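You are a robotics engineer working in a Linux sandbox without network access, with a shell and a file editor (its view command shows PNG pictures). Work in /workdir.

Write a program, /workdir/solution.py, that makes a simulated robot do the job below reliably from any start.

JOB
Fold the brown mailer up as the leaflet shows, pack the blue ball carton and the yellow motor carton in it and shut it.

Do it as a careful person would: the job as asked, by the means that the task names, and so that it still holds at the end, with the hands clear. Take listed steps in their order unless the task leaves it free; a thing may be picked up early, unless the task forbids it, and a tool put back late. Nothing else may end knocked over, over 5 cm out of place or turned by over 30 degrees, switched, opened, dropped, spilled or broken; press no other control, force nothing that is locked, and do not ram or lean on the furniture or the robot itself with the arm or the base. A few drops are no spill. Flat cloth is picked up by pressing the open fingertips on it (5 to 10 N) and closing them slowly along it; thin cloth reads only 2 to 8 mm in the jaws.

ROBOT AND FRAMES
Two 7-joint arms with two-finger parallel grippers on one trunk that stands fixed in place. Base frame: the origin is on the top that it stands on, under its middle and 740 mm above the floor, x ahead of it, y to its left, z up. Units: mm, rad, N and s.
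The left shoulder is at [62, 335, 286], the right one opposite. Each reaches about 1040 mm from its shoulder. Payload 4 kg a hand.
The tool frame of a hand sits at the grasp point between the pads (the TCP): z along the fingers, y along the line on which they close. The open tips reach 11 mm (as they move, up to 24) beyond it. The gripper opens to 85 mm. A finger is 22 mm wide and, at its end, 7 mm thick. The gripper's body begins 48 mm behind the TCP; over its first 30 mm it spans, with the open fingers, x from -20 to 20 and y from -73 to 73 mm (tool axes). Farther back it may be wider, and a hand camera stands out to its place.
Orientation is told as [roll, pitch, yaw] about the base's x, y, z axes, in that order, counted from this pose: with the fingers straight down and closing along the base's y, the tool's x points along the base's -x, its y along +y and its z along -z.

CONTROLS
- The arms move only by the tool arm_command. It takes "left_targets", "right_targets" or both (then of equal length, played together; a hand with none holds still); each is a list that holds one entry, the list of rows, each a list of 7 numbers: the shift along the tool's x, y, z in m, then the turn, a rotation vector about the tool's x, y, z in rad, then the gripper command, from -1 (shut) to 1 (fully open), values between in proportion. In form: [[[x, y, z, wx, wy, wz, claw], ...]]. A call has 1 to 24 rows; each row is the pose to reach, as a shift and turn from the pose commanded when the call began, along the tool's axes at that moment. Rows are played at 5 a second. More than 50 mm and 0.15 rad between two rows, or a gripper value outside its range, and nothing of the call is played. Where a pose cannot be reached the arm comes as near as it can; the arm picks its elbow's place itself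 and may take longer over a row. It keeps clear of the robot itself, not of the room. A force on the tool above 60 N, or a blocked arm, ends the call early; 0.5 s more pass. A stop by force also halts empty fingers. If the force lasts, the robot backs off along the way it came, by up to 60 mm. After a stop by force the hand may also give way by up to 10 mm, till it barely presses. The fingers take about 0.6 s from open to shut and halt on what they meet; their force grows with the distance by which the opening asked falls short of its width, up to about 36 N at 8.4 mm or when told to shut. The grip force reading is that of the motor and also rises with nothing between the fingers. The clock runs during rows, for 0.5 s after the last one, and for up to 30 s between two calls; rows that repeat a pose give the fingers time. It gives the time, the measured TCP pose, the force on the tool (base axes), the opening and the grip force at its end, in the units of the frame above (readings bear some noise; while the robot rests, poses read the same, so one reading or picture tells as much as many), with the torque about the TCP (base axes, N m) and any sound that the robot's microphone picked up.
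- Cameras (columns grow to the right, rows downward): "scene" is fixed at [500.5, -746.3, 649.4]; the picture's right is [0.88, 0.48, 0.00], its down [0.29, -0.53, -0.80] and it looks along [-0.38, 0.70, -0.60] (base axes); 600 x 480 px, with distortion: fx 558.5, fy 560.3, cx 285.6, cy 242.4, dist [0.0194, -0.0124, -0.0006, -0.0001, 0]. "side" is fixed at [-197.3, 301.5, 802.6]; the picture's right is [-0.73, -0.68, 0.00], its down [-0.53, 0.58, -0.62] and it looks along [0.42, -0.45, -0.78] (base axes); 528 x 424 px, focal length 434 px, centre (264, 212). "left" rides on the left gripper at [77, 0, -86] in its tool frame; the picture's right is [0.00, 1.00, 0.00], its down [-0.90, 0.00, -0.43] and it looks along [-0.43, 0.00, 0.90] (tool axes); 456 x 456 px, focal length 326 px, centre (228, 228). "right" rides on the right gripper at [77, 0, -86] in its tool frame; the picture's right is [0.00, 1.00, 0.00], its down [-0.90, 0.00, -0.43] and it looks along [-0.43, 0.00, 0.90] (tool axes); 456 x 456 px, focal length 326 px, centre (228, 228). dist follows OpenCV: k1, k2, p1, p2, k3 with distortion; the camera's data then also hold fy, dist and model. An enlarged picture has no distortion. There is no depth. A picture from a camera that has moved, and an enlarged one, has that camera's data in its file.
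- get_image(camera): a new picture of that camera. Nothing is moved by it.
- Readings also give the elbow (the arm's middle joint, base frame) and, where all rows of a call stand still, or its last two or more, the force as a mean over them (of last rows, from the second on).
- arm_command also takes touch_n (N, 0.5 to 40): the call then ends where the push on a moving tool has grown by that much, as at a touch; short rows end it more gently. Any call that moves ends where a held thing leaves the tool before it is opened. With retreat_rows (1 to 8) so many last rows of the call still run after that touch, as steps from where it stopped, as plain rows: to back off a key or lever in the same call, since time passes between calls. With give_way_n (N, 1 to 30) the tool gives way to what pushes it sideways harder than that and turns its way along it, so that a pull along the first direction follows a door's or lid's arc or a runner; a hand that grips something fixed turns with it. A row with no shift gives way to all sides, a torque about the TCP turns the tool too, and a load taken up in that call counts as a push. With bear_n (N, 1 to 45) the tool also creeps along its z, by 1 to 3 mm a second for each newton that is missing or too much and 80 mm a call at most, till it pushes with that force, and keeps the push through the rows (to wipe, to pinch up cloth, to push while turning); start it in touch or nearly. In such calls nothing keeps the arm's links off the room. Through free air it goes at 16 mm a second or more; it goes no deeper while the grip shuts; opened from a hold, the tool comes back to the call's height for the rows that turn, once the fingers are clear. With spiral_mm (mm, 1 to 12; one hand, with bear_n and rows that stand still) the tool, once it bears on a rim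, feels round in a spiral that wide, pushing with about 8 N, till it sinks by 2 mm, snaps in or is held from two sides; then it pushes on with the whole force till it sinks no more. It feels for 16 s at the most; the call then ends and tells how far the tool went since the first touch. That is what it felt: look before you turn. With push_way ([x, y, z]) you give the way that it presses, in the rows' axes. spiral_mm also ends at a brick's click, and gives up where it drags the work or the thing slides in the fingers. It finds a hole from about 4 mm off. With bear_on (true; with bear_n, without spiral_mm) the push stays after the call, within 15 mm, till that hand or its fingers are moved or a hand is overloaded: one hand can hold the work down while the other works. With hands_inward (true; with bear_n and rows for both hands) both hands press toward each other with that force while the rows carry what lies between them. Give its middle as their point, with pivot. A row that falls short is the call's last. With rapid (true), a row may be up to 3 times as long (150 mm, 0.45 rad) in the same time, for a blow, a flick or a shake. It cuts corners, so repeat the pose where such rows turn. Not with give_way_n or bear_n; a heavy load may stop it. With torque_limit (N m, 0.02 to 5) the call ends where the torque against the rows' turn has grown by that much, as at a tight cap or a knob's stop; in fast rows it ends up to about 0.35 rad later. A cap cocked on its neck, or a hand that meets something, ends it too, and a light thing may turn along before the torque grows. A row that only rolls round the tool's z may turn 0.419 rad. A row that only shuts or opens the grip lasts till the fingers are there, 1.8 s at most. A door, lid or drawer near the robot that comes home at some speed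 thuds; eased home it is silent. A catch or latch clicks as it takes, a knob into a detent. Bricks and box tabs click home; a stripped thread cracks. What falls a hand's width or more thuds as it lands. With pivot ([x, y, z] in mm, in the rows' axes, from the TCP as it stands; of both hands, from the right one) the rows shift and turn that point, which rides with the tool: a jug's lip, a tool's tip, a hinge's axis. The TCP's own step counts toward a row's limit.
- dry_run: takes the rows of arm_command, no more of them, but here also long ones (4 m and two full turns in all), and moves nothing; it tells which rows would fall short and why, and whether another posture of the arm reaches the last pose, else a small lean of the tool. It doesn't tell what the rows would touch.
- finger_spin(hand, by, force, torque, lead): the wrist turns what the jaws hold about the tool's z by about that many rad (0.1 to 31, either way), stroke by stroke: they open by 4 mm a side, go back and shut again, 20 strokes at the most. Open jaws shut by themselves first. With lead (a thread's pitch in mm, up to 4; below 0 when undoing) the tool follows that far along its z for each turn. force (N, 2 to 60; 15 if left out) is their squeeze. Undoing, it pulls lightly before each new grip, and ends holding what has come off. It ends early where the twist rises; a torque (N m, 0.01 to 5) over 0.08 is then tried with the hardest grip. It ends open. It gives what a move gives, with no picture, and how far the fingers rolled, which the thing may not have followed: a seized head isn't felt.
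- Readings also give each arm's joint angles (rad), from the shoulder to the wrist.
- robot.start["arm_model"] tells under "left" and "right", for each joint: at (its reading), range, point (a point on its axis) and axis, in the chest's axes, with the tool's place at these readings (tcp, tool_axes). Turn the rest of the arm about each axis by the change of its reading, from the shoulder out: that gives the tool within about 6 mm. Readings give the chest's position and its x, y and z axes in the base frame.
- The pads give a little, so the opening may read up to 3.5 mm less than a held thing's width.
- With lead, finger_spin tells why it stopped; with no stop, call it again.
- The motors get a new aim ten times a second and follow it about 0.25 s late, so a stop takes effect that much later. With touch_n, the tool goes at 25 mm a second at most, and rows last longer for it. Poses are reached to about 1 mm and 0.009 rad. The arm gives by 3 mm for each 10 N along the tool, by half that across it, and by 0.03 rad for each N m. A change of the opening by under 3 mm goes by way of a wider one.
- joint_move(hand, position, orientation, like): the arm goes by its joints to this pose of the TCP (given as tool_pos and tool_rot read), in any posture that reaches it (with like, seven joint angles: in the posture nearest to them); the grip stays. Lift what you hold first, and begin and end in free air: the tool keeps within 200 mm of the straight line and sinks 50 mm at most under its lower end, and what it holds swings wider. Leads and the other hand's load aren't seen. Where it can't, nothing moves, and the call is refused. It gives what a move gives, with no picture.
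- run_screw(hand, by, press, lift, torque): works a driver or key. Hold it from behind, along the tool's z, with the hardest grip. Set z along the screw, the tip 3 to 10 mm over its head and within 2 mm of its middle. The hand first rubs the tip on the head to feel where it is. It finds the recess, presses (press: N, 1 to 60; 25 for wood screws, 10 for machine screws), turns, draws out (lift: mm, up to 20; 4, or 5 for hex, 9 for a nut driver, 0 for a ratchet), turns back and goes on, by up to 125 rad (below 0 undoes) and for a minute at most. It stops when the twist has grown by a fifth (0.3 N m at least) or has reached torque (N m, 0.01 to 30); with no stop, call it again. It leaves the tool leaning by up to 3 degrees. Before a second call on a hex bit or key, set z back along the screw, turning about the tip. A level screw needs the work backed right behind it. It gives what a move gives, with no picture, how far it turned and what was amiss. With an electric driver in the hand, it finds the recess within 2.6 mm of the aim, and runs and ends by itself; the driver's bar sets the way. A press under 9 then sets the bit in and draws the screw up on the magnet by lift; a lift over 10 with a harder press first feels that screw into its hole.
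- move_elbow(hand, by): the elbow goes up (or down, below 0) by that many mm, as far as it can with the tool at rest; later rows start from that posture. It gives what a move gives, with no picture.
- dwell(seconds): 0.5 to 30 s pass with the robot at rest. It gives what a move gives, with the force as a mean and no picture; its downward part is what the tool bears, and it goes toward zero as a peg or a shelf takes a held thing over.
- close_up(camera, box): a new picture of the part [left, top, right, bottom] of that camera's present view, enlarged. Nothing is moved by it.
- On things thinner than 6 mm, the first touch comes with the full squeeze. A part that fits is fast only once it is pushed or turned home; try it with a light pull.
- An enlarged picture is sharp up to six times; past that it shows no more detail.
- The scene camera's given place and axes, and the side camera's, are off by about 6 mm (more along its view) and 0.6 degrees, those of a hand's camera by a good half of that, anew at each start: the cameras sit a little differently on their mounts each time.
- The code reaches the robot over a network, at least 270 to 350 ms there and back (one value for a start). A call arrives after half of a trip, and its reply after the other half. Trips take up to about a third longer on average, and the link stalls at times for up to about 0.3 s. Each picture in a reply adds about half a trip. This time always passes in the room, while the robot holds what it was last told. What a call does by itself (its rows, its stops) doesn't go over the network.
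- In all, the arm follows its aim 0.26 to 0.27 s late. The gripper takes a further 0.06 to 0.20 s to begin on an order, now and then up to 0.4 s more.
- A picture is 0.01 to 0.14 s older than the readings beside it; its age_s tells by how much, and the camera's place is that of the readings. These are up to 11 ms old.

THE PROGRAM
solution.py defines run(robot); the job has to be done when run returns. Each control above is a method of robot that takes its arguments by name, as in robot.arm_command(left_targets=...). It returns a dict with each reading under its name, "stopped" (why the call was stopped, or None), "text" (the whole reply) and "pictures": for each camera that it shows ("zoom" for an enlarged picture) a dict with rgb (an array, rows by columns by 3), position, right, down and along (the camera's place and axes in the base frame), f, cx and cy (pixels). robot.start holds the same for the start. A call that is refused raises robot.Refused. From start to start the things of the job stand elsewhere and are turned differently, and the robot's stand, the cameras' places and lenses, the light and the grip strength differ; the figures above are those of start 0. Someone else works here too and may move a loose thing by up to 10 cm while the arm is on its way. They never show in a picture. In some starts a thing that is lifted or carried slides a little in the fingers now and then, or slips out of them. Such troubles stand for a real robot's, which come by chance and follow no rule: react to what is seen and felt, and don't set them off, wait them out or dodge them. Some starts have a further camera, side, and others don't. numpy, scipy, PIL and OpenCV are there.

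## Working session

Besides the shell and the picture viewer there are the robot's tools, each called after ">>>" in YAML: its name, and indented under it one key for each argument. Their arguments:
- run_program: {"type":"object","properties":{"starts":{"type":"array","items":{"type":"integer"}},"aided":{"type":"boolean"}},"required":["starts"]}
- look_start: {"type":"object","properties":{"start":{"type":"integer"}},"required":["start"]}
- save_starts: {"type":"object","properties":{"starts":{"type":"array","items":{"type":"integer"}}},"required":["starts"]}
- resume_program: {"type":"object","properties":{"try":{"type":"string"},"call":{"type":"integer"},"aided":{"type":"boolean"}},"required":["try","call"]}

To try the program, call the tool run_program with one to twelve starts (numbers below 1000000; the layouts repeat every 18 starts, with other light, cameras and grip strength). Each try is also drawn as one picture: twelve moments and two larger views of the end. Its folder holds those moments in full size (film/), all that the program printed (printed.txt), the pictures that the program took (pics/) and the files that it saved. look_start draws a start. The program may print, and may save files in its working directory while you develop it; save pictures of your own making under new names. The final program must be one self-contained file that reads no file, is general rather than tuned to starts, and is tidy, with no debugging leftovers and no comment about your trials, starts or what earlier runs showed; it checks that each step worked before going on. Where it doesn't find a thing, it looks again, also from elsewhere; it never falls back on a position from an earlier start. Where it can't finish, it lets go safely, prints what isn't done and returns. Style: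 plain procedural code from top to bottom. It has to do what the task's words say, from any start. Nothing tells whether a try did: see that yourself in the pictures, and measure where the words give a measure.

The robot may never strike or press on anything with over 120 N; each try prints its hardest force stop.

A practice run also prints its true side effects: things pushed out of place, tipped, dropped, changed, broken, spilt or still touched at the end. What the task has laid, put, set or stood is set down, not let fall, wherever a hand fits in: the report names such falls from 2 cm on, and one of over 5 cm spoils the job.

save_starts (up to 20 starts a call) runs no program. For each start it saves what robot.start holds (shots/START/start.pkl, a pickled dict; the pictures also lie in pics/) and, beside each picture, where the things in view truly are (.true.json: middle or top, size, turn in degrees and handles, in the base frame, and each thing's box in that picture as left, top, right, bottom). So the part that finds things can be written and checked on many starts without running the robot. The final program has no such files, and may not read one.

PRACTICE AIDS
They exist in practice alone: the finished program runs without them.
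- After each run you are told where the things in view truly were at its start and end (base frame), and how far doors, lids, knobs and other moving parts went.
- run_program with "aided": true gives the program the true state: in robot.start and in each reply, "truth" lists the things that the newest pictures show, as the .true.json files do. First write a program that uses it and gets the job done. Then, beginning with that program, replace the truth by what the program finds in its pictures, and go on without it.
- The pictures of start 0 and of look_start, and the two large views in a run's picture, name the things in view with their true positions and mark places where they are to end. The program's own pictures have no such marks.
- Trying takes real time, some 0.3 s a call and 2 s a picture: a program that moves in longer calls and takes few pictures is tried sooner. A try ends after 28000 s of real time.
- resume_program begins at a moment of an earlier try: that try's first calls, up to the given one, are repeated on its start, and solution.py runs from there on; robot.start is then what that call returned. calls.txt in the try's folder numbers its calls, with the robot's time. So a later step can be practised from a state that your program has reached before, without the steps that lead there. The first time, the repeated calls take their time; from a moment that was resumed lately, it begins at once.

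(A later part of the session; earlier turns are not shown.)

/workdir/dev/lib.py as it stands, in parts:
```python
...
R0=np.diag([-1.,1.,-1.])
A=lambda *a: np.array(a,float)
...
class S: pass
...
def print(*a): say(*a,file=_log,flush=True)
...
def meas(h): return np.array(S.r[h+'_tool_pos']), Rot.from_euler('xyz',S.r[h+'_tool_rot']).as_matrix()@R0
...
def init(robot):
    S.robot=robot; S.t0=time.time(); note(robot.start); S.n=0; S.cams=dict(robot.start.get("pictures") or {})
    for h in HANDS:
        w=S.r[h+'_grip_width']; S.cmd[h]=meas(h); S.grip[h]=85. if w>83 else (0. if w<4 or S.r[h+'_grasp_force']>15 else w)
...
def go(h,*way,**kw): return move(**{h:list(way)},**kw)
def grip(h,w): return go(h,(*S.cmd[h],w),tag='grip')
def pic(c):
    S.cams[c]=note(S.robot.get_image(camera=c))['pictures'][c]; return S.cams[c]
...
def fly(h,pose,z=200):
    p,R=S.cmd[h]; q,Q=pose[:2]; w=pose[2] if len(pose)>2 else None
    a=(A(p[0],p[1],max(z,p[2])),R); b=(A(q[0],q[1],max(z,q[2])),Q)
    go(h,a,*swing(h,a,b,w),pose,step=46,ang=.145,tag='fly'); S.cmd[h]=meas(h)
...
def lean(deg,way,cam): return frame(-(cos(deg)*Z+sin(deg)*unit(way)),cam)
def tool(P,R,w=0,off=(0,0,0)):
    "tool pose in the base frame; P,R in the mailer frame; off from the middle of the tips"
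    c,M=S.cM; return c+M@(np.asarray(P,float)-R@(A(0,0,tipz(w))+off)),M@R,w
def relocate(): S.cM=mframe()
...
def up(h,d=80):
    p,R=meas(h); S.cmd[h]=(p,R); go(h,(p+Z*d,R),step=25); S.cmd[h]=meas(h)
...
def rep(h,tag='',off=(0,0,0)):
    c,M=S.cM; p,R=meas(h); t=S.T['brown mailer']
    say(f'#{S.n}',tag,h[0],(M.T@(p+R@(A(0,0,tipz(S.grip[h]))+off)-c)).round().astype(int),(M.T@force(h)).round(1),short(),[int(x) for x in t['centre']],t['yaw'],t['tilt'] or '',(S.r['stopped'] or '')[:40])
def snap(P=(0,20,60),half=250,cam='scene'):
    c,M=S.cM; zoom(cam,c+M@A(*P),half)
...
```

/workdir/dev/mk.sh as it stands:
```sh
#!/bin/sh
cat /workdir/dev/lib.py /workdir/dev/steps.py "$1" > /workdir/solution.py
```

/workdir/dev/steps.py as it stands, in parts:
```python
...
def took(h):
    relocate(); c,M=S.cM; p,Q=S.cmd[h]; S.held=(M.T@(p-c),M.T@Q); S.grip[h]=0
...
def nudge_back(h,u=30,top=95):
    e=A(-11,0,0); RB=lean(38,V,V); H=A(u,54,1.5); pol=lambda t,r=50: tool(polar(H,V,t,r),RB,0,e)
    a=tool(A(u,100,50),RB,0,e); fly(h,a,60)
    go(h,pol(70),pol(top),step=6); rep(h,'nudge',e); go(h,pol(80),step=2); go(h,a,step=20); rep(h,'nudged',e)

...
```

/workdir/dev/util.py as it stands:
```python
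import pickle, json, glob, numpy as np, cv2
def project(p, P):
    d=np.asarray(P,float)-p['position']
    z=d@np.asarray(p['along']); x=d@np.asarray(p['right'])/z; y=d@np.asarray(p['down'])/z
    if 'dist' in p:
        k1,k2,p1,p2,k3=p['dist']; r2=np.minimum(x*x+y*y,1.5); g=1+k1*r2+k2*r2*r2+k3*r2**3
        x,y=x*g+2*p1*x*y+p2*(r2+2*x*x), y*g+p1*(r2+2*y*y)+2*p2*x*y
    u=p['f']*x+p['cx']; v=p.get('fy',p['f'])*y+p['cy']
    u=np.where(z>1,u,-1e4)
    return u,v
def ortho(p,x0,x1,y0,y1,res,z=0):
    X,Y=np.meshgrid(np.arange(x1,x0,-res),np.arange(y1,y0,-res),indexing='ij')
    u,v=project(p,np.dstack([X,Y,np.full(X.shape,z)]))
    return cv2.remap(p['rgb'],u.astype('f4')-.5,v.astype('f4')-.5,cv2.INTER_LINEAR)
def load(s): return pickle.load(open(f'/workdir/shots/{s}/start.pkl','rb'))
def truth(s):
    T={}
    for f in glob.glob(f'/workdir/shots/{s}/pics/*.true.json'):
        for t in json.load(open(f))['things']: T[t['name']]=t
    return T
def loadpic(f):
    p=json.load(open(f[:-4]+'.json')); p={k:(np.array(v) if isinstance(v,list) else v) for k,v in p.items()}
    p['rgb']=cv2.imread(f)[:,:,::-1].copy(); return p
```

>>> resume_program:
  try: "028_start8"
  call: 136
  aided: true

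```text
start 8: the program ran to its end; ended at 477 s after 31 calls; force stops 0; side effects: spares mailer front is still touched; picture: runs/029_start8/film.png
truly, at the start (base frame, mm): brown mailer middle [260.0, -197.0, 2.0], turned 85.0 degrees; blue ball carton middle [82.0, 139.0, 13.0], turned 67.0 degrees; brown mailer inside top [256.0, -197.0, 3.0], turned 85.0 degrees; yellow motor carton middle [9.0, 162.0, 14.0], turned 77.0 degrees; brown mailer left front ear middle [333.0, -318.0, 2.0], turned to -0.0 degrees (shut 90.0, open 0.0); brown mailer right front ear middle [353.0, -91.0, 2.0], turned to -0.0 degrees (shut 90.0, open 0.0); brown mailer right inner wall middle [276.0, -7.0, 2.0], turned to -0.0 degrees (shut 90.0, open 0.0); brown mailer front wall middle [344.0, -205.0, 2.0], turned to -0.0 degrees (shut 90.0, open 0.0); brown mailer right wall top middle [274.0, -40.0, 2.0], turned to -0.0 degrees (shut 90.0, open 0.0); brown mailer left outer wall middle [249.0, -321.0, 2.0], turned to 0.0 degrees (shut 90.0, open 0.0); brown mailer left wall top middle [246.0, -355.0, 2.0], turned to -0.0 degrees (shut 90.0, open 0.0); brown mailer left inner wall middle [243.0, -388.0, 2.0], turned to -0.0 degrees (shut 90.0, open 0.0); brown mailer right outer wall middle [271.0, -74.0, 2.0], turned to 0.0 degrees (shut 90.0, open 0.0); brown mailer left back ear middle [167.0, -303.0, 2.0], turned to 0.0 degrees (shut 90.0, open 0.0); brown mailer right back ear middle [187.0, -77.0, 2.0], turned to 0.0 degrees (shut 90.0, open 0.0); brown mailer back wall middle [176.0, -190.0, 2.0], turned to -0.0 degrees (shut 90.0, open 0.0)
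truly, at the end (base frame, mm): brown mailer middle [292.0, -86.0, 2.0], turned -150.0 degrees; blue ball carton middle [82.0, 139.0, 13.0], turned 67.0 degrees; brown mailer inside top [294.0, -90.0, 3.0], turned -150.0 degrees; yellow motor carton middle [9.0, 162.0, 14.0], turned 77.0 degrees; brown mailer right front ear middle [199.0, -105.0, 31.0], turned to 89.5 degrees (shut 90.0, open 0.0); brown mailer right inner wall middle [217.0, -129.0, 34.0], turned to 101.5 degrees (shut 90.0, open 0.0); brown mailer right wall top middle [214.0, -131.0, 63.0], turned to 77.7 degrees (shut 90.0, open 0.0); brown mailer right outer wall middle [211.0, -133.0, 32.0], turned to 89.7 degrees (shut 90.0, open 0.0); brown mailer front wall middle [265.0, -39.0, 32.0], turned to 89.8 degrees (shut 90.0, open 0.0); brown mailer left inner wall middle [382.0, -35.0, 70.0], turned to 47.8 degrees (shut 90.0, open 0.0); brown mailer left lid wing middle [415.0, -91.0, 115.0], turned to 1.1 degrees (shut 90.0, open 0.0); brown mailer right back ear middle [230.0, -160.0, 33.0], turned to 89.5 degrees (shut 90.0, open 0.0); brown mailer left wall top middle [405.0, -21.0, 53.0], turned to 52.4 degrees (shut 90.0, open 0.0); brown mailer left front ear middle [356.0, -15.0, 31.0], turned to 86.3 degrees (shut 90.0, open 0.0); brown mailer lid middle [325.0, -143.0, 114.0], turned to 0.3 degrees (shut 90.0, open 0.0); brown mailer left outer wall middle [390.0, -30.0, 25.0], turned to 51.2 degrees (shut 90.0, open 0.0)
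truly, parts that move: brown mailer left front ear turns from 90 (shut) to 0 (open) degrees: -0 at the start, -0.6 to 144.5 on the way, 86.3 at the end; brown mailer right front ear turns from 90 (shut) to 0 (open) degrees: -0 at the start, -0 to 89.5 on the way, 89.5 at the end; brown mailer right inner wall turns from 90 (shut) to 0 (open) degrees: -0 at the start, -0 to 101.5 on the way, 101.5 at the end; brown mailer front wall turns from 90 (shut) to 0 (open) degrees: -0 at the start, -0 to 90.3 on the way, 89.8 at the end; brown mailer right wall top turns from 90 (shut) to 0 (open) degrees: -0 at the start, -0 to 77.7 on the way, 77.7 at the end; brown mailer left outer wall turns from 90 (shut) to 0 (open) degrees: 0 at the start, 0 to 90.4 on the way, 51.2 at the end; brown mailer left wall top turns from 90 (shut) to 0 (open) degrees: -0 at the start, -0 to 91.4 on the way, 52.4 at the end; brown mailer left inner wall turns from 90 (shut) to 0 (open) degrees: -0 at the start, -0 to 87.2 on the way, 47.8 at the end
er=90 front=90 -fe=81 back=83 +be=89 -be=86 [290, -88, 2] -150.0  
#15 roll r [ 66 -56  32] [-0.3  0.5  0.2] +fe=90 +inner=102 +wall top=78 +outer=90 front=90 -fe=81 back=83 +be=89 -be=86 [289, -87, 14] -150.0 7 
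#17 down r [ 61 -55  27] [ 4.  -1.5  5.1] +fe=90 -inner=8 -wall top=8 +inner=102 +wall top=78 +outer=90 front=90 -outer=11 -fe=81 back=83 +be=90 -be=86 [292, -86, 2] -150.0  
#18 up l [-133   -8   92] [-0.7 -0.5 -0.6] +fe=90 -inner=6 -wall top=6 +inner=102 +wall top=78 +outer=90 front=90 -outer=68 -fe=88 back=83 +be=89 -be=86 [292, -86, 2] -150.0  
#19 open l [-129   -8   79] [-1.2 -0.1 -0.3] +fe=90 -inner=4 -wall top=5 +inner=102 +wall top=78 +outer=90 front=90 -outer=85 -fe=89 back=83 +be=89 -be=88 [292, -86, 2] -150.0  
#20 a l [-92  -8  69] [-2.6 -1.1  0.9] +fe=90 -inner=12 -wall top=34 +inner=102 +wall top=78 +outer=90 front=90 -outer=90 -fe=90 back=83 +be=89 -be=90 [292, -86, 2] -150.0  
#21 b l [-75  -8  59] [-2.1 -0.3  1.5] +fe=90 -inner=10 -wall top=64 +inner=102 +wall top=78 +outer=90 front=90 -outer=90 -fe=90 back=83 +be=89 -be=90 [292, -86, 2] -150.0  
#22 c l [-74  -9  45] [-3.  -0.8  2.9] +fe=90 -inner=17 -wall top=88 +inner=102 +wall top=78 +outer=90 front=90 -outer=90 -fe=90 back=83 +be=89 -be=90 [292, -86, 2] -150.0  
#24 d l [-78  -8  33] [-0.6 -0.3  2.7] +fe=90 -inner=43 -wall top=91 +inner=102 +wall top=78 +outer=90 front=90 -outer=90 -fe=90 back=83 +be=90 -be=90 [292, -87, 2] -150.0  
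#25 e 20.9 l [-86  -7  28] [-0.6 -1.1  8.6] +fe=90 -inner=70 -wall top=91 +inner=102 +wall top=78 +outer=90 front=90 -outer=90 -fe=90 back=83 +be=90 -be=90 [291, -87, 2] -150.0  
#26 f 17.7 l [-89  -6  28] [ 1.3 -2.5 12. ] +fe=90 -inner=81 -wall top=85 +inner=102 +wall top=78 +outer=90 front=90 -outer=89 -fe=89 back=83 +be=90 -be=89 [293, -87, 2] -150.0  
#27 drag l [-90  -6  28] [ 2.  -8.3 29.2] +fe=90 -inner=87 -wall top=81 +inner=102 +wall top=78 +outer=90 front=90 -outer=89 -fe=89 back=83 +be=90 -be=89 [292, -87, 2] -150.0  
#28 open l [-90  -8  25] [ 1.1 -0.4  0.5] +fe=90 -inner=74 -wall top=80 +inner=102 +wall top=78 +outer=90 front=90 -outer=88 -fe=89 back=83 +be=90 -be=89 [292, -86, 2] -150.0  
#29 free l [-90  -9 123] [-0.6 -0.6 -1. ] +fe=90 -inner=48 -wall top=52 +inner=102 +wall top=78 +outer=90 front=90 -outer=88 -fe=86 back=83 +be=90 -be=86 [292, -86, 2] -150.0  
#30 end r [ 61 -55  27] [1.  0.1 1.4] +fe=90 -inner=48 -wall top=52 +inner=102 +wall top=78 +outer=90 front=90 -outer=51 -fe=86 back=83 +be=90 -be=86 [292, -86, 2] -150.0
```

```bash
cd /workdir; grep -E "^#(1[2-9]|2[0-9]|[0-9]) " runs/024_start8/printed.txt | cut -c1-170 | tail -9; cat runs/026_start8/printed.txt | cut -c1-170; head -8 runs/029_start8/printed.txt | cut -c1-170; tail -9 runs/029_start8/log.txt | cut -c1-250; tail -18 runs/029_start8/calls.txt | tr '\n' ';'
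```

```text
#13 open r [128  -8  79] [0.8 0.4 0. ] +inner=4 +wall top=5 front=90 +outer=84 +fe=89 +be=88 -be=-9 back=82 [300, -71, 3] -60.0 1 
#14 a r [94 -8 68] [2.8 0.4 1.8] +inner=12 +wall top=34 front=90 +outer=90 +fe=90 +be=90 -be=-9 back=81 [300, -70, 3] -60.0 1 
#15 b r [75 -8 60] [2.2 1.3 0.6] +inner=10 +wall top=63 front=90 +outer=90 +fe=90 +be=90 -be=-9 back=81 [300, -70, 3] -60.0 1 
#16 c r [73 -8 45] [0.3 0.5 1.9] +inner=38 +wall top=72 front=90 +outer=90 +fe=90 +be=90 -be=-9 back=82 [300, -70, 3] -60.0 1 
#17 d r [76 -8 31] [ 1.7  1.4 -0.7] +inner=60 +wall top=78 front=90 +outer=90 +fe=90 +be=90 -be=-9 back=83 [300, -71, 3] -60.0 1 
#19 e 20.5 r [86 -8 24] [ 0.6 -0.2  1.2] +inner=81 +wall top=84 front=90 +outer=89 +fe=89 +be=89 -be=-9 back=83 [300, -71, 3] -60.0 1 
#20 f 9.2 r [90 -7 25] [-1.8 -0.8  5.2] +inner=111 +wall top=69 front=90 +outer=90 +fe=90 +be=90 -be=-9 back=83 [301, -70, 3] -60.0 1 
#22 open r [90 -7 27] [-1.2  0.3  0.8] +inner=90 +wall top=67 front=90 +outer=88 +fe=89 +be=89 -be=-9 back=83 [300, -70, 3] -60.0 1 
#23 free r [ 90  -8 123] [ 0.3  0.4 -0.9] +inner=62 +wall top=47 front=90 +outer=51 +fe=86 +be=85 -be=-9 back=83 [300, -70, 3] -60.0 1 
#0 start 9.1 31.5 r [91 -9 25] [-3.  -0.4  4.5] +inner=111 +wall top=69 +outer=90 +fe=90 front=90 back=83 [301, -70, 3] -60.0 1 
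#1 light 9.1 9.4 r [91 -9 25] [-1.3 -0.4  2.2] +inner=111 +wall top=69 +outer=90 +fe=90 front=90 back=83 [300, -71, 3] -60.0 1 
  HEARD 2 heard: click, click
#2 drag 9.5 9.9 r [91 -9 23] [-2.1 -2.  15.2] +inner=100 +wall top=80 +outer=90 +fe=90 front=90 back=83 [301, -71, 3] -60.0 1 
#3 drag 9.1 10.1 r [91 -8 17] [-1.6 -0.7 15.4] +inner=100 +wall top=81 +outer=90 +fe=90 front=90 back=83 [301, -71, 3] -60.0 1 
#4 drag 9.1 9.8 r [90 -7 11] [-1.1 -0.2 14.1] +inner=99 +wall top=81 +outer=90 +fe=90 front=90 back=83 [301, -71, 3] -60.0 1 
#5 open r [91 -9 22] [-0.1  0.4  0.1] +inner=102 +wall top=78 +outer=90 +fe=90 front=90 back=83 [300, -70, 3] -60.0 1 
  elbow right -16 -12 1.5 
  elbow right -19 -13 1.5 
#7 moved r [ 63 -56  28] [-0.2  0.   0.2] +fe=90 +inner=102 +wall top=78 +outer=90 front=90 back=83 +be=89 -be=86 [290, -88, 2] -150.0  
#11 over l [-64 -32  27] [-1.4  1.   0.4] +fe=90 +inner=102 +wall top=78 +outer=90 front=90 -fe=144 back=83 +be=89 -be=86 [289, -87, 2] -150.0  
#12 rest l [-169  -20   27] [ 0.4 -0.8 -0.5] +fe=90 +inner=102 +wall top=78 +outer=90 front=90 -fe=81 back=83 +be=89 -be=86 [290, -88, 2] -150.0  
#15 roll r [ 66 -56  32] [-0.3  0.5  0.2] +fe=90 +inner=102 +wall top=78 +outer=90 front=90 -fe=81 back=83 +be=89 -be=86 [289, -87, 14] -150.0 7 
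#17 down r [ 61 -55  27] [ 4.  -1.5  5.1] +fe=90 -inner=8 -wall top=8 +inner=102 +wall top=78 +outer=90 front=90 -outer=11 -fe=81 back=83 +be=90 -be=86 [292, -86, 2] -150
#18 up l [-133   -8   92] [-0.7 -0.5 -0.6] +fe=90 -inner=6 -wall top=6 +inner=102 +wall top=78 +outer=90 front=90 -outer=68 -fe=88 back=83 +be=89 -be=86 [292, -86, 2] -15
#21 [] rt=57 t=459.4 left pos [361.8 -37.   74.5] err [-0.1  0.3 -0.1] 0.005 F [1.7 1.3 1.5] w 56.3 q [0.675, 0.899, 0.257, 1.513, -0.777, 1.29, -2.129] stop 
#22 [] rt=60 t=461.4 left pos [356.2 -39.9  65.3] err [0.3 0.8 1.1] 0.005 F [2.2 2.2 2.9] w 47.7 q [0.911, 0.784, 0.365, 1.653, -0.684, 1.021, -2.271] stop 
left the tool 
#24 [] rt=65 t=464.9 left pos [353.6 -42.2  56. ] err [1.8 0.9 1.3] 0.004 F [0.4 0.6 2.7] w 38.3 q [1.244, 0.75, 0.539, 1.756, -0.525, 0.782, -2.534] stop 
#25 [] rt=67 t=466.6 left pos [361.5 -39.1  52.4] err [ 1.9 -0.5  4.3] 0.005 F [0.  1.3 8.6] w 20.9 q [1.222, 0.761, 0.534, 1.749, -0.531, 0.78, -2.517] stop 
#26 [] rt=70 t=468.7 left pos [364.8 -37.9  52.4] err [ 0.9 -1.8  6.1] 0.022 F [-2.4  1.5 12. ] w 17.7 q [1.194, 0.761, 0.52, 1.744, -0.539, 0.787, -2.491] stop 
#27 [] rt=73 t=471.3 left pos [365.2 -37.7  52.4] err [ 1.3 -1.6 14.1] 0.021 F [-5.9  6.2 29.2] w 16.9 q [1.194, 0.763, 0.522, 1.742, -0.538, 0.789, -2.491] stop 
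#28 [] rt=76 t=473.3 left pos [364.4 -36.   47. ] err [0.5 0.1 0.7] 0.008 F [-1.1 -0.2  0.5] w 40.8 q [1.208, 0.771, 0.527, 1.752, -0.538, 0.77, -2.501] stop 
#29 [] rt=78 t=475.1 left pos [363.6 -34.8 145.7] err [-0.8  1.2 -1.3] 0.004 F [ 0.2  0.8 -1. ] w 40.3 q [1.274, 0.611, 0.627, 1.672, -0.417, 0.997, -2.597] stop 
150 445.7 s arm_command;151 447.2 s arm_command;152 449.0 s arm_command;153 450.5 s arm_command;154 453.4 s arm_command;155 455.8 s arm_command;156 457.7 s arm_command;157 459.4 s arm_command;158 461.4 s arm_command;159 463.6 s arm_command;160 464.9 s arm_command;161 466.6 s arm_command;162 468.7 s arm_command;163 471.3 s arm_command;164 473.3 s arm_command;165 475.1 s arm_command;166 475.6 s get_image;167 476.2 s close_up;
```

View /workdir/runs/029_start8/film.png

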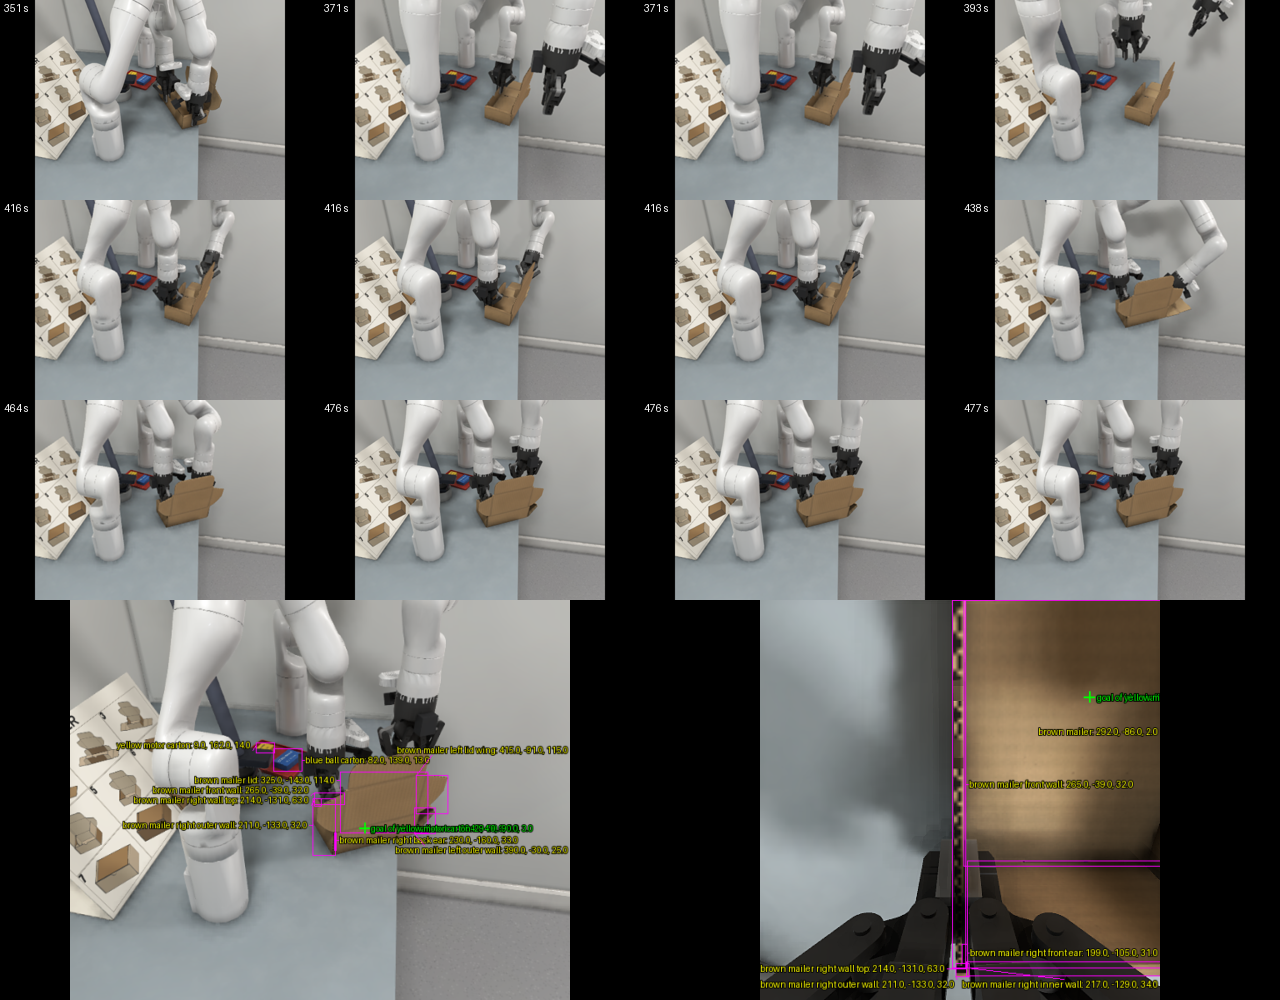

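```bash
cd /workdir; cat > dev/e9.py <<'E'
def run(robot):
    init(robot); pic('scene'); took('right'); hw='left'; s=-1; v=-8
    out=s*U; k=np.sign(np.cross(-Z,-V)@out); Rl=lambda d: lean(d,out,-V)
    trail=lambda u,z,w,d: tool(A(u*s,v,z),Rl(d),w,A(0,k*w/2,0))
    go(hw,trail(95,20,36,0),trail(95,13,30,0),step=3); rep(hw,f'd2 {S.r[hw+"_grip_width"]}')
    go(hw,trail(95,12,20,0),trail(95,12,20,0),step=3); rep(hw,f'e {S.r[hw+"_grip_width"]}')
    p,R,_=trail(94.5,12,9,0); go(hw,(p,R,12),(p,R,6),(p,R,0),(p,R,0),step=2); rep(hw,f'f {S.r[hw+"_grip_width"]}')
    go(hw,*[(p,R,7)]*3,(p-Z*6,R,7),step=2); rep(hw,'drag')
    go(hw,(p,R,7),(p,R,40),step=4); rep(hw,'open'); up(hw,80); rep(hw,'free')
    grip(hw,0); R=lean(0,U,-U); S.cmd[hw]=meas(hw)
    nudge_back(hw,-50); relocate()
    R=lean(10,-U,-V); fly(hw,tool(A(-88,0,75),R,0),100); go(hw,tool(A(-88,0,58),R,0),step=3); rep(hw,'press'); up(hw,100); pic('scene'); rep(hw,'free'); snap()
E
sh dev/mk.sh dev/e9.py
```

```text
(no output)
```

>>> resume_program:
  try: "029_start8"
  call: 160
  aided: true

```text
start 8: the program crashed; ended at 499 s after 11 calls; force stops 0; side effects: spares mailer front is still touched; spares mailer left dust is still touched; spares mailer lid is still touched; picture: runs/030_start8/film.png
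truly, at the start (base frame, mm): brown mailer middle [260.0, -197.0, 2.0], turned 85.0 degrees; blue ball carton middle [82.0, 139.0, 13.0], turned 67.0 degrees; brown mailer inside top [256.0, -197.0, 3.0], turned 85.0 degrees; yellow motor carton middle [9.0, 162.0, 14.0], turned 77.0 degrees; brown mailer left front ear middle [333.0, -318.0, 2.0], turned to -0.0 degrees (shut 90.0, open 0.0); brown mailer right front ear middle [353.0, -91.0, 2.0], turned to -0.0 degrees (shut 90.0, open 0.0); brown mailer right inner wall middle [276.0, -7.0, 2.0], turned to -0.0 degrees (shut 90.0, open 0.0); brown mailer front wall middle [344.0, -205.0, 2.0], turned to -0.0 degrees (shut 90.0, open 0.0); brown mailer right wall top middle [274.0, -40.0, 2.0], turned to -0.0 degrees (shut 90.0, open 0.0); brown mailer left outer wall middle [249.0, -321.0, 2.0], turned to 0.0 degrees (shut 90.0, open 0.0); brown mailer left wall top middle [246.0, -355.0, 2.0], turned to -0.0 degrees (shut 90.0, open 0.0); brown mailer left inner wall middle [243.0, -388.0, 2.0], turned to -0.0 degrees (shut 90.0, open 0.0); brown mailer right outer wall middle [271.0, -74.0, 2.0], turned to 0.0 degrees (shut 90.0, open 0.0); brown mailer left back ear middle [167.0, -303.0, 2.0], turned to 0.0 degrees (shut 90.0, open 0.0); brown mailer right back ear middle [187.0, -77.0, 2.0], turned to 0.0 degrees (shut 90.0, open 0.0); brown mailer back wall middle [176.0, -190.0, 2.0], turned to -0.0 degrees (shut 90.0, open 0.0)
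truly, at the end (base frame, mm): brown mailer middle [293.0, -94.0, 2.0], turned -155.0 degrees; blue ball carton middle [82.0, 139.0, 13.0], turned 67.0 degrees; brown mailer inside top [295.0, -98.0, 4.0], turned -155.0 degrees; yellow motor carton middle [9.0, 162.0, 14.0], turned 77.0 degrees; brown mailer right front ear middle [199.0, -105.0, 33.0], turned to 89.5 degrees (shut 90.0, open 0.0); brown mailer left lid wing middle [436.0, -151.0, 81.0], turned to -0.8 degrees (shut 90.0, open 0.0); brown mailer right inner wall middle [215.0, -132.0, 35.0], turned to 101.5 degrees (shut 90.0, open 0.0); brown mailer right wall top middle [212.0, -134.0, 64.0], turned to 77.6 degrees (shut 90.0, open 0.0); brown mailer right outer wall middle [209.0, -135.0, 33.0], turned to 89.6 degrees (shut 90.0, open 0.0); brown mailer left back ear middle [389.0, -87.0, 34.0], turned to 89.9 degrees (shut 90.0, open 0.0); brown mailer front wall middle [270.0, -45.0, 34.0], turned to 88.3 degrees (shut 90.0, open 0.0); brown mailer left wall top middle [375.0, -56.0, 64.0], turned to 74.3 degrees (shut 90.0, open 0.0); brown mailer lid middle [342.0, -196.0, 81.0], turned to -58.7 degrees (shut 90.0, open 0.0); brown mailer left inner wall middle [371.0, -58.0, 35.0], turned to 104.8 degrees (shut 90.0, open 0.0); brown mailer left outer wall middle [378.0, -54.0, 33.0], turned to 89.7 degrees (shut 90.0, open 0.0); brown mailer back wall middle [318.0, -147.0, 32.0], turned to 81.6 degrees (shut 90.0, open 0.0)
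truly, parts that move: brown mailer left front ear turns from 90 (shut) to 0 (open) degrees: -0 at the start, -0.6 to 144.5 on the way, 89.7 at the end; brown mailer right front ear turns from 90 (shut) to 0 (open) degrees: -0 at the start, -0 to 89.5 on the way, 89.5 at the end; brown mailer right inner wall turns from 90 (shut) to 0 (open) degrees: -0 at the start, -0 to 101.5 on the way, 101.5 at the end; brown mailer front wall turns from 90 (shut) to 0 (open) degrees: -0 at the start, -0 to 90.3 on the way, 88.3 at the end; brown mailer right wall top turns from 90 (shut) to 0 (open) degrees: -0 at the start, -0 to 77.7 on the way, 77.6 at the end; brown mailer left outer wall turns from 90 (shut) to 0 (open) degrees: 0 at the start, 0 to 90.4 on the way, 89.7 at the end; brown mailer left wall top turns from 90 (shut) to 0 (open) degrees: -0 at the start, -0 to 92.3 on the way, 74.3 at the end; brown mailer left inner wall turns from 90 (shut) to 0 (open) degrees: -0 at the start, -0 to 110.4 on the way, 104.8 at the end
#2 d2 30.4 l [-80  -7  14] [-1.4  2.2  3. ] -wall top=92 -inner=64 -outer=90 -fe=90 +fe=90 -be=90 +inner=102 +wall top=78 +outer=90 front=90 +be=90 back=84 [292, -87, 2] -150.0  
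#3 e 21.9 l [-84  -8  12] [-0.9  1.4  1.8] -wall top=85 -inner=81 -outer=89 -fe=90 +fe=90 -be=89 +inner=102 +wall top=78 +outer=90 front=90 +be=90 back=84 [292, -86, 2] -150.0  
#4 f 9.0 l [-90  -8  13] [-1.8  0.5  5. ] -wall top=70 -inner=110 -outer=90 -fe=90 +fe=90 -be=90 +inner=102 +wall top=78 +outer=90 front=90 +be=90 back=84 [292, -86, 2] -150.0  
#5 drag l [-90  -8  13] [-1.3 -4.4 16.2] -wall top=72 -inner=109 -outer=90 -fe=90 +fe=90 -be=90 +inner=102 +wall top=78 +outer=90 front=90 +be=90 back=84 [292, -86, 2] -150.0  
#6 open l [-89  -7  12] [ 0.5 -0.3 -0.1] -wall top=73 -inner=106 -outer=90 -fe=90 +fe=90 -be=90 +inner=102 +wall top=78 +outer=90 front=90 +be=90 back=84 [292, -86, 2] -150.0  
#7 free l [-88  -6  91] [ 0.  -0.1 -0.5] -wall top=74 -inner=105 -outer=90 -fe=90 +fe=90 -be=90 +inner=102 +wall top=78 +outer=90 front=90 +be=90 back=84 [292, -86, 2] -150.0  
SHORT 11 fly left [-6. 43. 25.] 0.97 [0.993, 1.368, -0.557, 0.37, 0.75, 2.033, -0.949] None
Traceback (most recent call last):
  File "solution.py", line 240, in run
    nudge_back(hw,-50); relocate()
    ~~~~~~~~~~^^^^^^^^
  File "solution.py", line 201, in nudge_back
    a=tool(A(u,100,50),RB,0,e); fly(h,a,60)
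                                ~~~^^^^^^^^
  File "solution.py", line 106, in fly
    go(h,a,*swing(h,a,b,w),pose,step=46,ang=.145,tag='fly'); S.cmd[h]=meas(h)
    ~~^^^^^^^^^^^^^^^^^^^^^^^^^^^^^^^^^^^^^^^^^^^^^^^^^^^^^
  File "solution.py", line 70, in go
    def go(h,*way,**kw): return move(**{h:list(way)},**kw)
                                ~~~~^^^^^^^^^^^^^^^^^^^^^^
  File "solution.py", line 67, in move
    if bad: raise RuntimeError('fell short '+str(extra)[:300])
            ^^^^^^^^^^^^^^^^^^^^^^^^^^^^^^^^^^^^^^^^^^^^^^^^^^
RuntimeError: fell short ['left hand out of reach, approached as far as the arm can: row 3 (row 3: the arm would meet the other arm; short by 3.0 mm and 0.052 rad)', 'the left forearm leant on something, up to 6 N']
```

```bash
cd /workdir; tail -12 runs/030_start8/calls.txt | tr '\n' ';'; cat > dev/e9.py <<'E'
def run(robot):
    init(robot); pic('scene'); took('right'); hw='left'; s=-1; v=-8
    out=s*U; k=np.sign(np.cross(-Z,-V)@out); Rl=lambda d: lean(d,out,-V)
    trail=lambda u,z,w,d: tool(A(u*s,v,z),Rl(d),w,A(0,k*w/2,0))
    p,R,_=trail(94.5,12,9,0); go(hw,(p+Z*3,R,14),(p+Z*10,R,10),(p+Z*10,R,10),step=2); rep(hw,f'f {S.r[hw+"_grip_width"]}')
    go(hw,*[(p+Z*10,R,5)]*3); rep(hw,f'g {S.r[hw+"_grip_width"]} {S.r[hw+"_grasp_force"]}')
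    go(hw,(p+Z*2,R,5),step=2); rep(hw,'drag')
    go(hw,(p-Z*6,R,5),step=2); rep(hw,'drag')
    go(hw,(p,R,5),(p,R,40),step=4); rep(hw,'open'); up(hw,70); rep(hw,'free')
    go(hw,tool(A(-87,-8,75),R0@np.eye(3)*0+Rl(0),0)); go(hw,S.cmd[hw]); go(hw,tool(A(-87,-8,57),Rl(0),0),step=3); rep(hw,'press'); up(hw,100); pic('scene'); rep(hw,'free'); snap()
E
sh dev/mk.sh dev/e9.py
```

```text
160 464.9 s arm_command;161 465.3 s get_image;162 468.0 s arm_command;163 469.7 s arm_command;164 477.0 s arm_command;165 479.6 s arm_command;166 481.6 s arm_command;167 483.4 s arm_command;168 484.9 s arm_command;169 490.7 s arm_command;170 497.3 s arm_command;171 499.2 s arm_command;
```

>>> resume_program:
  try: "030_start8"
  call: 163
  aided: true

```text
start 8: the program ran to its end; ended at 490 s after 13 calls; force stops 0; side effects: spares mailer front is still touched; picture: runs/031_start8/film.png
truly, at the start (base frame, mm): brown mailer middle [260.0, -197.0, 2.0], turned 85.0 degrees; blue ball carton middle [82.0, 139.0, 13.0], turned 67.0 degrees; brown mailer inside top [256.0, -197.0, 3.0], turned 85.0 degrees; yellow motor carton middle [9.0, 162.0, 14.0], turned 77.0 degrees; brown mailer left front ear middle [333.0, -318.0, 2.0], turned to -0.0 degrees (shut 90.0, open 0.0); brown mailer right front ear middle [353.0, -91.0, 2.0], turned to -0.0 degrees (shut 90.0, open 0.0); brown mailer right inner wall middle [276.0, -7.0, 2.0], turned to -0.0 degrees (shut 90.0, open 0.0); brown mailer front wall middle [344.0, -205.0, 2.0], turned to -0.0 degrees (shut 90.0, open 0.0); brown mailer right wall top middle [274.0, -40.0, 2.0], turned to -0.0 degrees (shut 90.0, open 0.0); brown mailer left outer wall middle [249.0, -321.0, 2.0], turned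 to 0.0 degrees (shut 90.0, open 0.0); brown mailer left wall top middle [246.0, -355.0, 2.0], turned to -0.0 degrees (shut 90.0, open 0.0); brown mailer left inner wall middle [243.0, -388.0, 2.0], turned to -0.0 degrees (shut 90.0, open 0.0); brown mailer right outer wall middle [271.0, -74.0, 2.0], turned to 0.0 degrees (shut 90.0, open 0.0); brown mailer left back ear middle [167.0, -303.0, 2.0], turned to 0.0 degrees (shut 90.0, open 0.0); brown mailer right back ear middle [187.0, -77.0, 2.0], turned to 0.0 degrees (shut 90.0, open 0.0); brown mailer back wall middle [176.0, -190.0, 2.0], turned to -0.0 degrees (shut 90.0, open 0.0)
truly, at the end (base frame, mm): brown mailer middle [292.0, -86.0, 2.0], turned -150.0 degrees; blue ball carton middle [82.0, 139.0, 13.0], turned 67.0 degrees; brown mailer inside top [294.0, -89.0, 3.0], turned -150.0 degrees; yellow motor carton middle [9.0, 162.0, 14.0], turned 77.0 degrees; brown mailer right front ear middle [199.0, -105.0, 31.0], turned to 89.5 degrees (shut 90.0, open 0.0); brown mailer right inner wall middle [217.0, -129.0, 34.0], turned to 101.5 degrees (shut 90.0, open 0.0); brown mailer right wall top middle [214.0, -131.0, 63.0], turned to 77.6 degrees (shut 90.0, open 0.0); brown mailer right outer wall middle [211.0, -133.0, 32.0], turned to 89.7 degrees (shut 90.0, open 0.0); brown mailer front wall middle [265.0, -39.0, 32.0], turned to 90.0 degrees (shut 90.0, open 0.0); brown mailer right back ear middle [230.0, -160.0, 33.0], turned to 89.5 degrees (shut 90.0, open 0.0); brown mailer left lid wing middle [415.0, -90.0, 115.0], turned to 1.1 degrees (shut 90.0, open 0.0); brown mailer tuck flap middle [328.0, -148.0, 193.0], turned to 0.8 degrees (shut 90.0, open 0.0); brown mailer left wall top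 middle [370.0, -41.0, 63.0], turned to 84.7 degrees (shut 90.0, open 0.0); brown mailer back wall middle [320.0, -135.0, 32.0], turned to 84.3 degrees (shut 90.0, open 0.0); brown mailer lid middle [324.0, -142.0, 114.0], turned to 0.3 degrees (shut 90.0, open 0.0); brown mailer right lid wing middle [234.0, -194.0, 115.0], turned to 0.3 degrees (shut 90.0, open 0.0)
truly, parts that move: brown mailer left front ear turns from 90 (shut) to 0 (open) degrees: -0 at the start, -0 to 89.7 on the way, 89.5 at the end; brown mailer right front ear turns from 90 (shut) to 0 (open) degrees: -0 at the start, -0 to 89.5 on the way, 89.5 at the end; brown mailer right inner wall turns from 90 (shut) to 0 (open) degrees: -0 at the start, -0 to 101.5 on the way, 101.5 at the end; brown mailer front wall turns from 90 (shut) to 0 (open) degrees: -0 at the start, -0 to 90.2 on the way, 90 at the end; brown mailer right wall top turns from 90 (shut) to 0 (open) degrees: -0 at the start, -0 to 77.7 on the way, 77.6 at the end; brown mailer left outer wall turns from 90 (shut) to 0 (open) degrees: 0 at the start, 0 to 90.2 on the way, 89.6 at the end; brown mailer left wall top turns from 90 (shut) to 0 (open) degrees: -0 at the start, -0 to 92.3 on the way, 84.7 at the end; brown mailer left inner wall turns from 90 (shut) to 0 (open) degrees: -0 at the start, -0 to 109.6 on the way, 95.5 at the end
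#2 f 10.8 l [-90  -8  19] [-1.8  2.7 -5. ] -inner=109 -outer=90 -fe=90 -wall top=69 +fe=90 +inner=102 +wall top=78 +outer=90 front=90 +be=90 back=84 [293, -85, 5] -150.0 1 
#3 g 9.3 20.5 l [-90  -8  19] [-0.7  0.8 -5.9] -inner=110 -outer=90 -fe=90 -wall top=70 +fe=90 +inner=102 +wall top=78 +outer=90 front=90 +be=90 back=84 [292, -86, 5] -150.0 1 
#4 drag l [-90  -8  14] [-0.6 -0.6  4.3] -inner=109 -outer=90 -fe=90 -wall top=71 +fe=90 +inner=102 +wall top=78 +outer=90 front=90 +be=90 back=84 [292, -86, 2] -150.0  
#5 drag l [-90  -8  14] [ 0.4 -3.8 18.3] -inner=108 -outer=90 -fe=90 -wall top=72 +fe=90 +inner=102 +wall top=78 +outer=90 front=90 +be=90 back=84 [292, -86, 2] -150.0  
#6 open l [-90  -8  12] [ 0.1  0.2 -0.4] -inner=105 -outer=90 -fe=90 -wall top=74 +fe=90 +inner=102 +wall top=78 +outer=90 front=90 +be=90 back=84 [292, -86, 2] -150.0  
#7 free l [-90  -9  83] [-0.   0.1 -0.8] -inner=105 -outer=90 -fe=90 -wall top=74 +fe=90 +inner=102 +wall top=78 +outer=90 front=90 +be=90 back=84 [292, -86, 2] -150.0  
  HEARD 10 heard: click, click
#10 press l [-86  -7  64] [ 1.4 -3.8 15.4] -inner=96 -outer=90 -fe=90 -wall top=84 +fe=90 +inner=102 +wall top=78 +outer=90 front=90 +be=90 back=84 [292, -86, 2] -150.0  
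#12 free l [-87  -6 157] [-0.1  0.2 -0.3] -inner=96 -outer=90 -fe=90 -wall top=85 +fe=90 +inner=102 +wall top=78 +outer=90 front=90 +be=90 back=84 [292, -86, 2] -150.0
```

```bash
cd /workdir
grep jmove runs/028*/log.txt; python3 - <<'E'
import sys; sys.path.insert(0,'/workdir/dev')
from util import *
st=load(8)
for h in ('left','right'):
    m=st['arm_model'][h]; print({k:v for k,v in m.items() if k!='joints'} if 'joints' in m else m)
    for j in m.get('joints',[]): print(j)
print([k for k in st])
print({k:v for k,v in st['pictures']['left'].items() if k!='rgb'})
E
tail -3 runs/031*/calls.txt
```

```text
#11 jmove t=381.0 left [479.8 199.3 269.9] [ 0.24  0.6  -0.    1.21 -0.08  1.67 -0.24] [0.236, 0.593, -0.009, 1.215, -0.079, 1.67, -0.237] None
#13 jmove t=393.4 right [232.6 -94.5 274.3] [-2.24  0.07 -3.05  2.04 -0.04  1.07  0.38] [-2.011, 0.059, -2.836, 2.033, -0.03, 1.073, 0.438] None
{'at': [0.64525, 0.51348, -0.02042, 1.36904, 0.01047, 1.25908, 2.47523], 'range': [[-3.05433, 3.05433], [-2.19911, 2.19911], [-3.05433, 3.05433], [0.03491, 2.53073], [-3.05433, 3.05433], [-2.04204, 2.04204], [-3.05433, 3.05433]], 'point': [[60.0, 330.0, -128.3], [63.2, 334.3, 0.0], [149.6, 277.2, 183.3], [228.3, 210.1, 366.6], [380.3, 82.4, 302.8], [459.5, 20.0, 270.3], [459.4, 19.8, 102.8]], 'axis': [[0.0, 0.0, -1.0], [0.6014, 0.7989, 0.0], [0.3925, -0.2954, 0.871], [0.6155, 0.7881, -0.01], [0.7483, -0.5883, -0.3066], [0.6181, 0.7861, 0.0], [0.0, -0.0001, -1.0]], 'slides': [False, False, False, False, False, False, False], 'tcp': [459.4, 19.8, -39.2], 'tool_axes': [[-1.0, 0.0, 0.0], [0.0, 1.0, -0.0001], [0.0, -0.0001, -1.0]]}
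{'at': [1.02416, 0.45169, 1.53886, 1.84464, -0.46897, 1.30935, -2.50036], 'range': [[-3.05433, 3.05433], [-2.19911, 2.19911], [-3.05433, 3.05433], [0.03491, 2.53073], [-3.05433, 3.05433], [-2.04204, 2.04204], [-3.05433, 3.05433]], 'point': [[60.0, -330.0, -128.3], [64.6, -332.8, 0.0], [117.8, -257.6, 189.3], [168.3, -174.2, 375.8], [332.7, -289.5, 319.5], [414.9, -350.5, 292.3], [415.3, -350.5, 124.8]], 'axis': [[0.0, 0.0, 1.0], [-0.8543, 0.5198, 0.0], [-0.2269, -0.373, -0.8997], [0.4401, 0.7848, -0.4363], [-0.775, 0.5774, 0.2568], [0.5975, 0.8018, 0.0006], [-0.0018, 0.0006, 1.0]], 'slides': [False, False, False, False, False, False, False], 'tcp': [415.5, -350.6, -17.2], 'tool_axes': [[-1.0, -0.0009, -0.0018], [-0.0009, 1.0, -0.0006], [0.0018, -0.0006, -1.0]]}
['stopped', 'text', 'time_s', 'left_tool_pos', 'left_tool_rot', 'left_contact_force', 'left_ft_torque', 'left_grip_width', 'left_grasp_force', 'left_joint angles', 'left_elbow', 'right_tool_pos', 'right_tool_rot', 'right_contact_force', 'right_ft_torque', 'right_grip_width', 'right_grasp_force', 'right_joint angles', 'right_elbow', 'chest position', 'chest axes', 'pictures', 'arm_model']
{'position': array([382.2,  20.3, 332.7]), 'right': array([-6.0e-04,  1.0e+00,  1.1e-03]), 'down': array([9.028e-01, 1.000e-04, 4.300e-01]), 'along': array([ 0.43  ,  0.0014, -0.9028]), 'f': 326.5, 'cx': 228.0, 'cy': 228.0, 'age_s': 0.038}
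174 488.5 s arm_command
175 488.9 s get_image
176 489.4 s close_up
```

```bash
cd /workdir; ls runs | tail -3; python3 - <<'E'
import json,glob
T=json.load(open('/workdir/shots/8/pics/000_scene.true.json'))
for t in T['things']:
    if 'mailer ' not in t['name'] or 'lid' in t['name']: print(t)
E
```

```text
029_start8
030_start8
031_start8
{'name': 'brown mailer', 'centre': [260.0, -197.0, 2.0], 'size': [186.0, 108.0, 3.0], 'yaw': 85.0, 'tilt': 0, 'foot_top_z': [0.0, 3.0], 'box': [280, 273, 369, 366]}
{'name': 'blue ball carton', 'centre': [82.0, 139.0, 13.0], 'size': [72.0, 44.0, 17.0], 'yaw': 67.0, 'tilt': 0, 'foot_top_z': [4.0, 21.0], 'box': [244, 178, 279, 205]}
{'name': 'yellow motor carton', 'centre': [9.0, 162.0, 14.0], 'size': [62.0, 36.0, 20.0], 'yaw': 77.0, 'tilt': 0, 'foot_top_z': [4.0, 24.0], 'box': [223, 171, 245, 183]}
```

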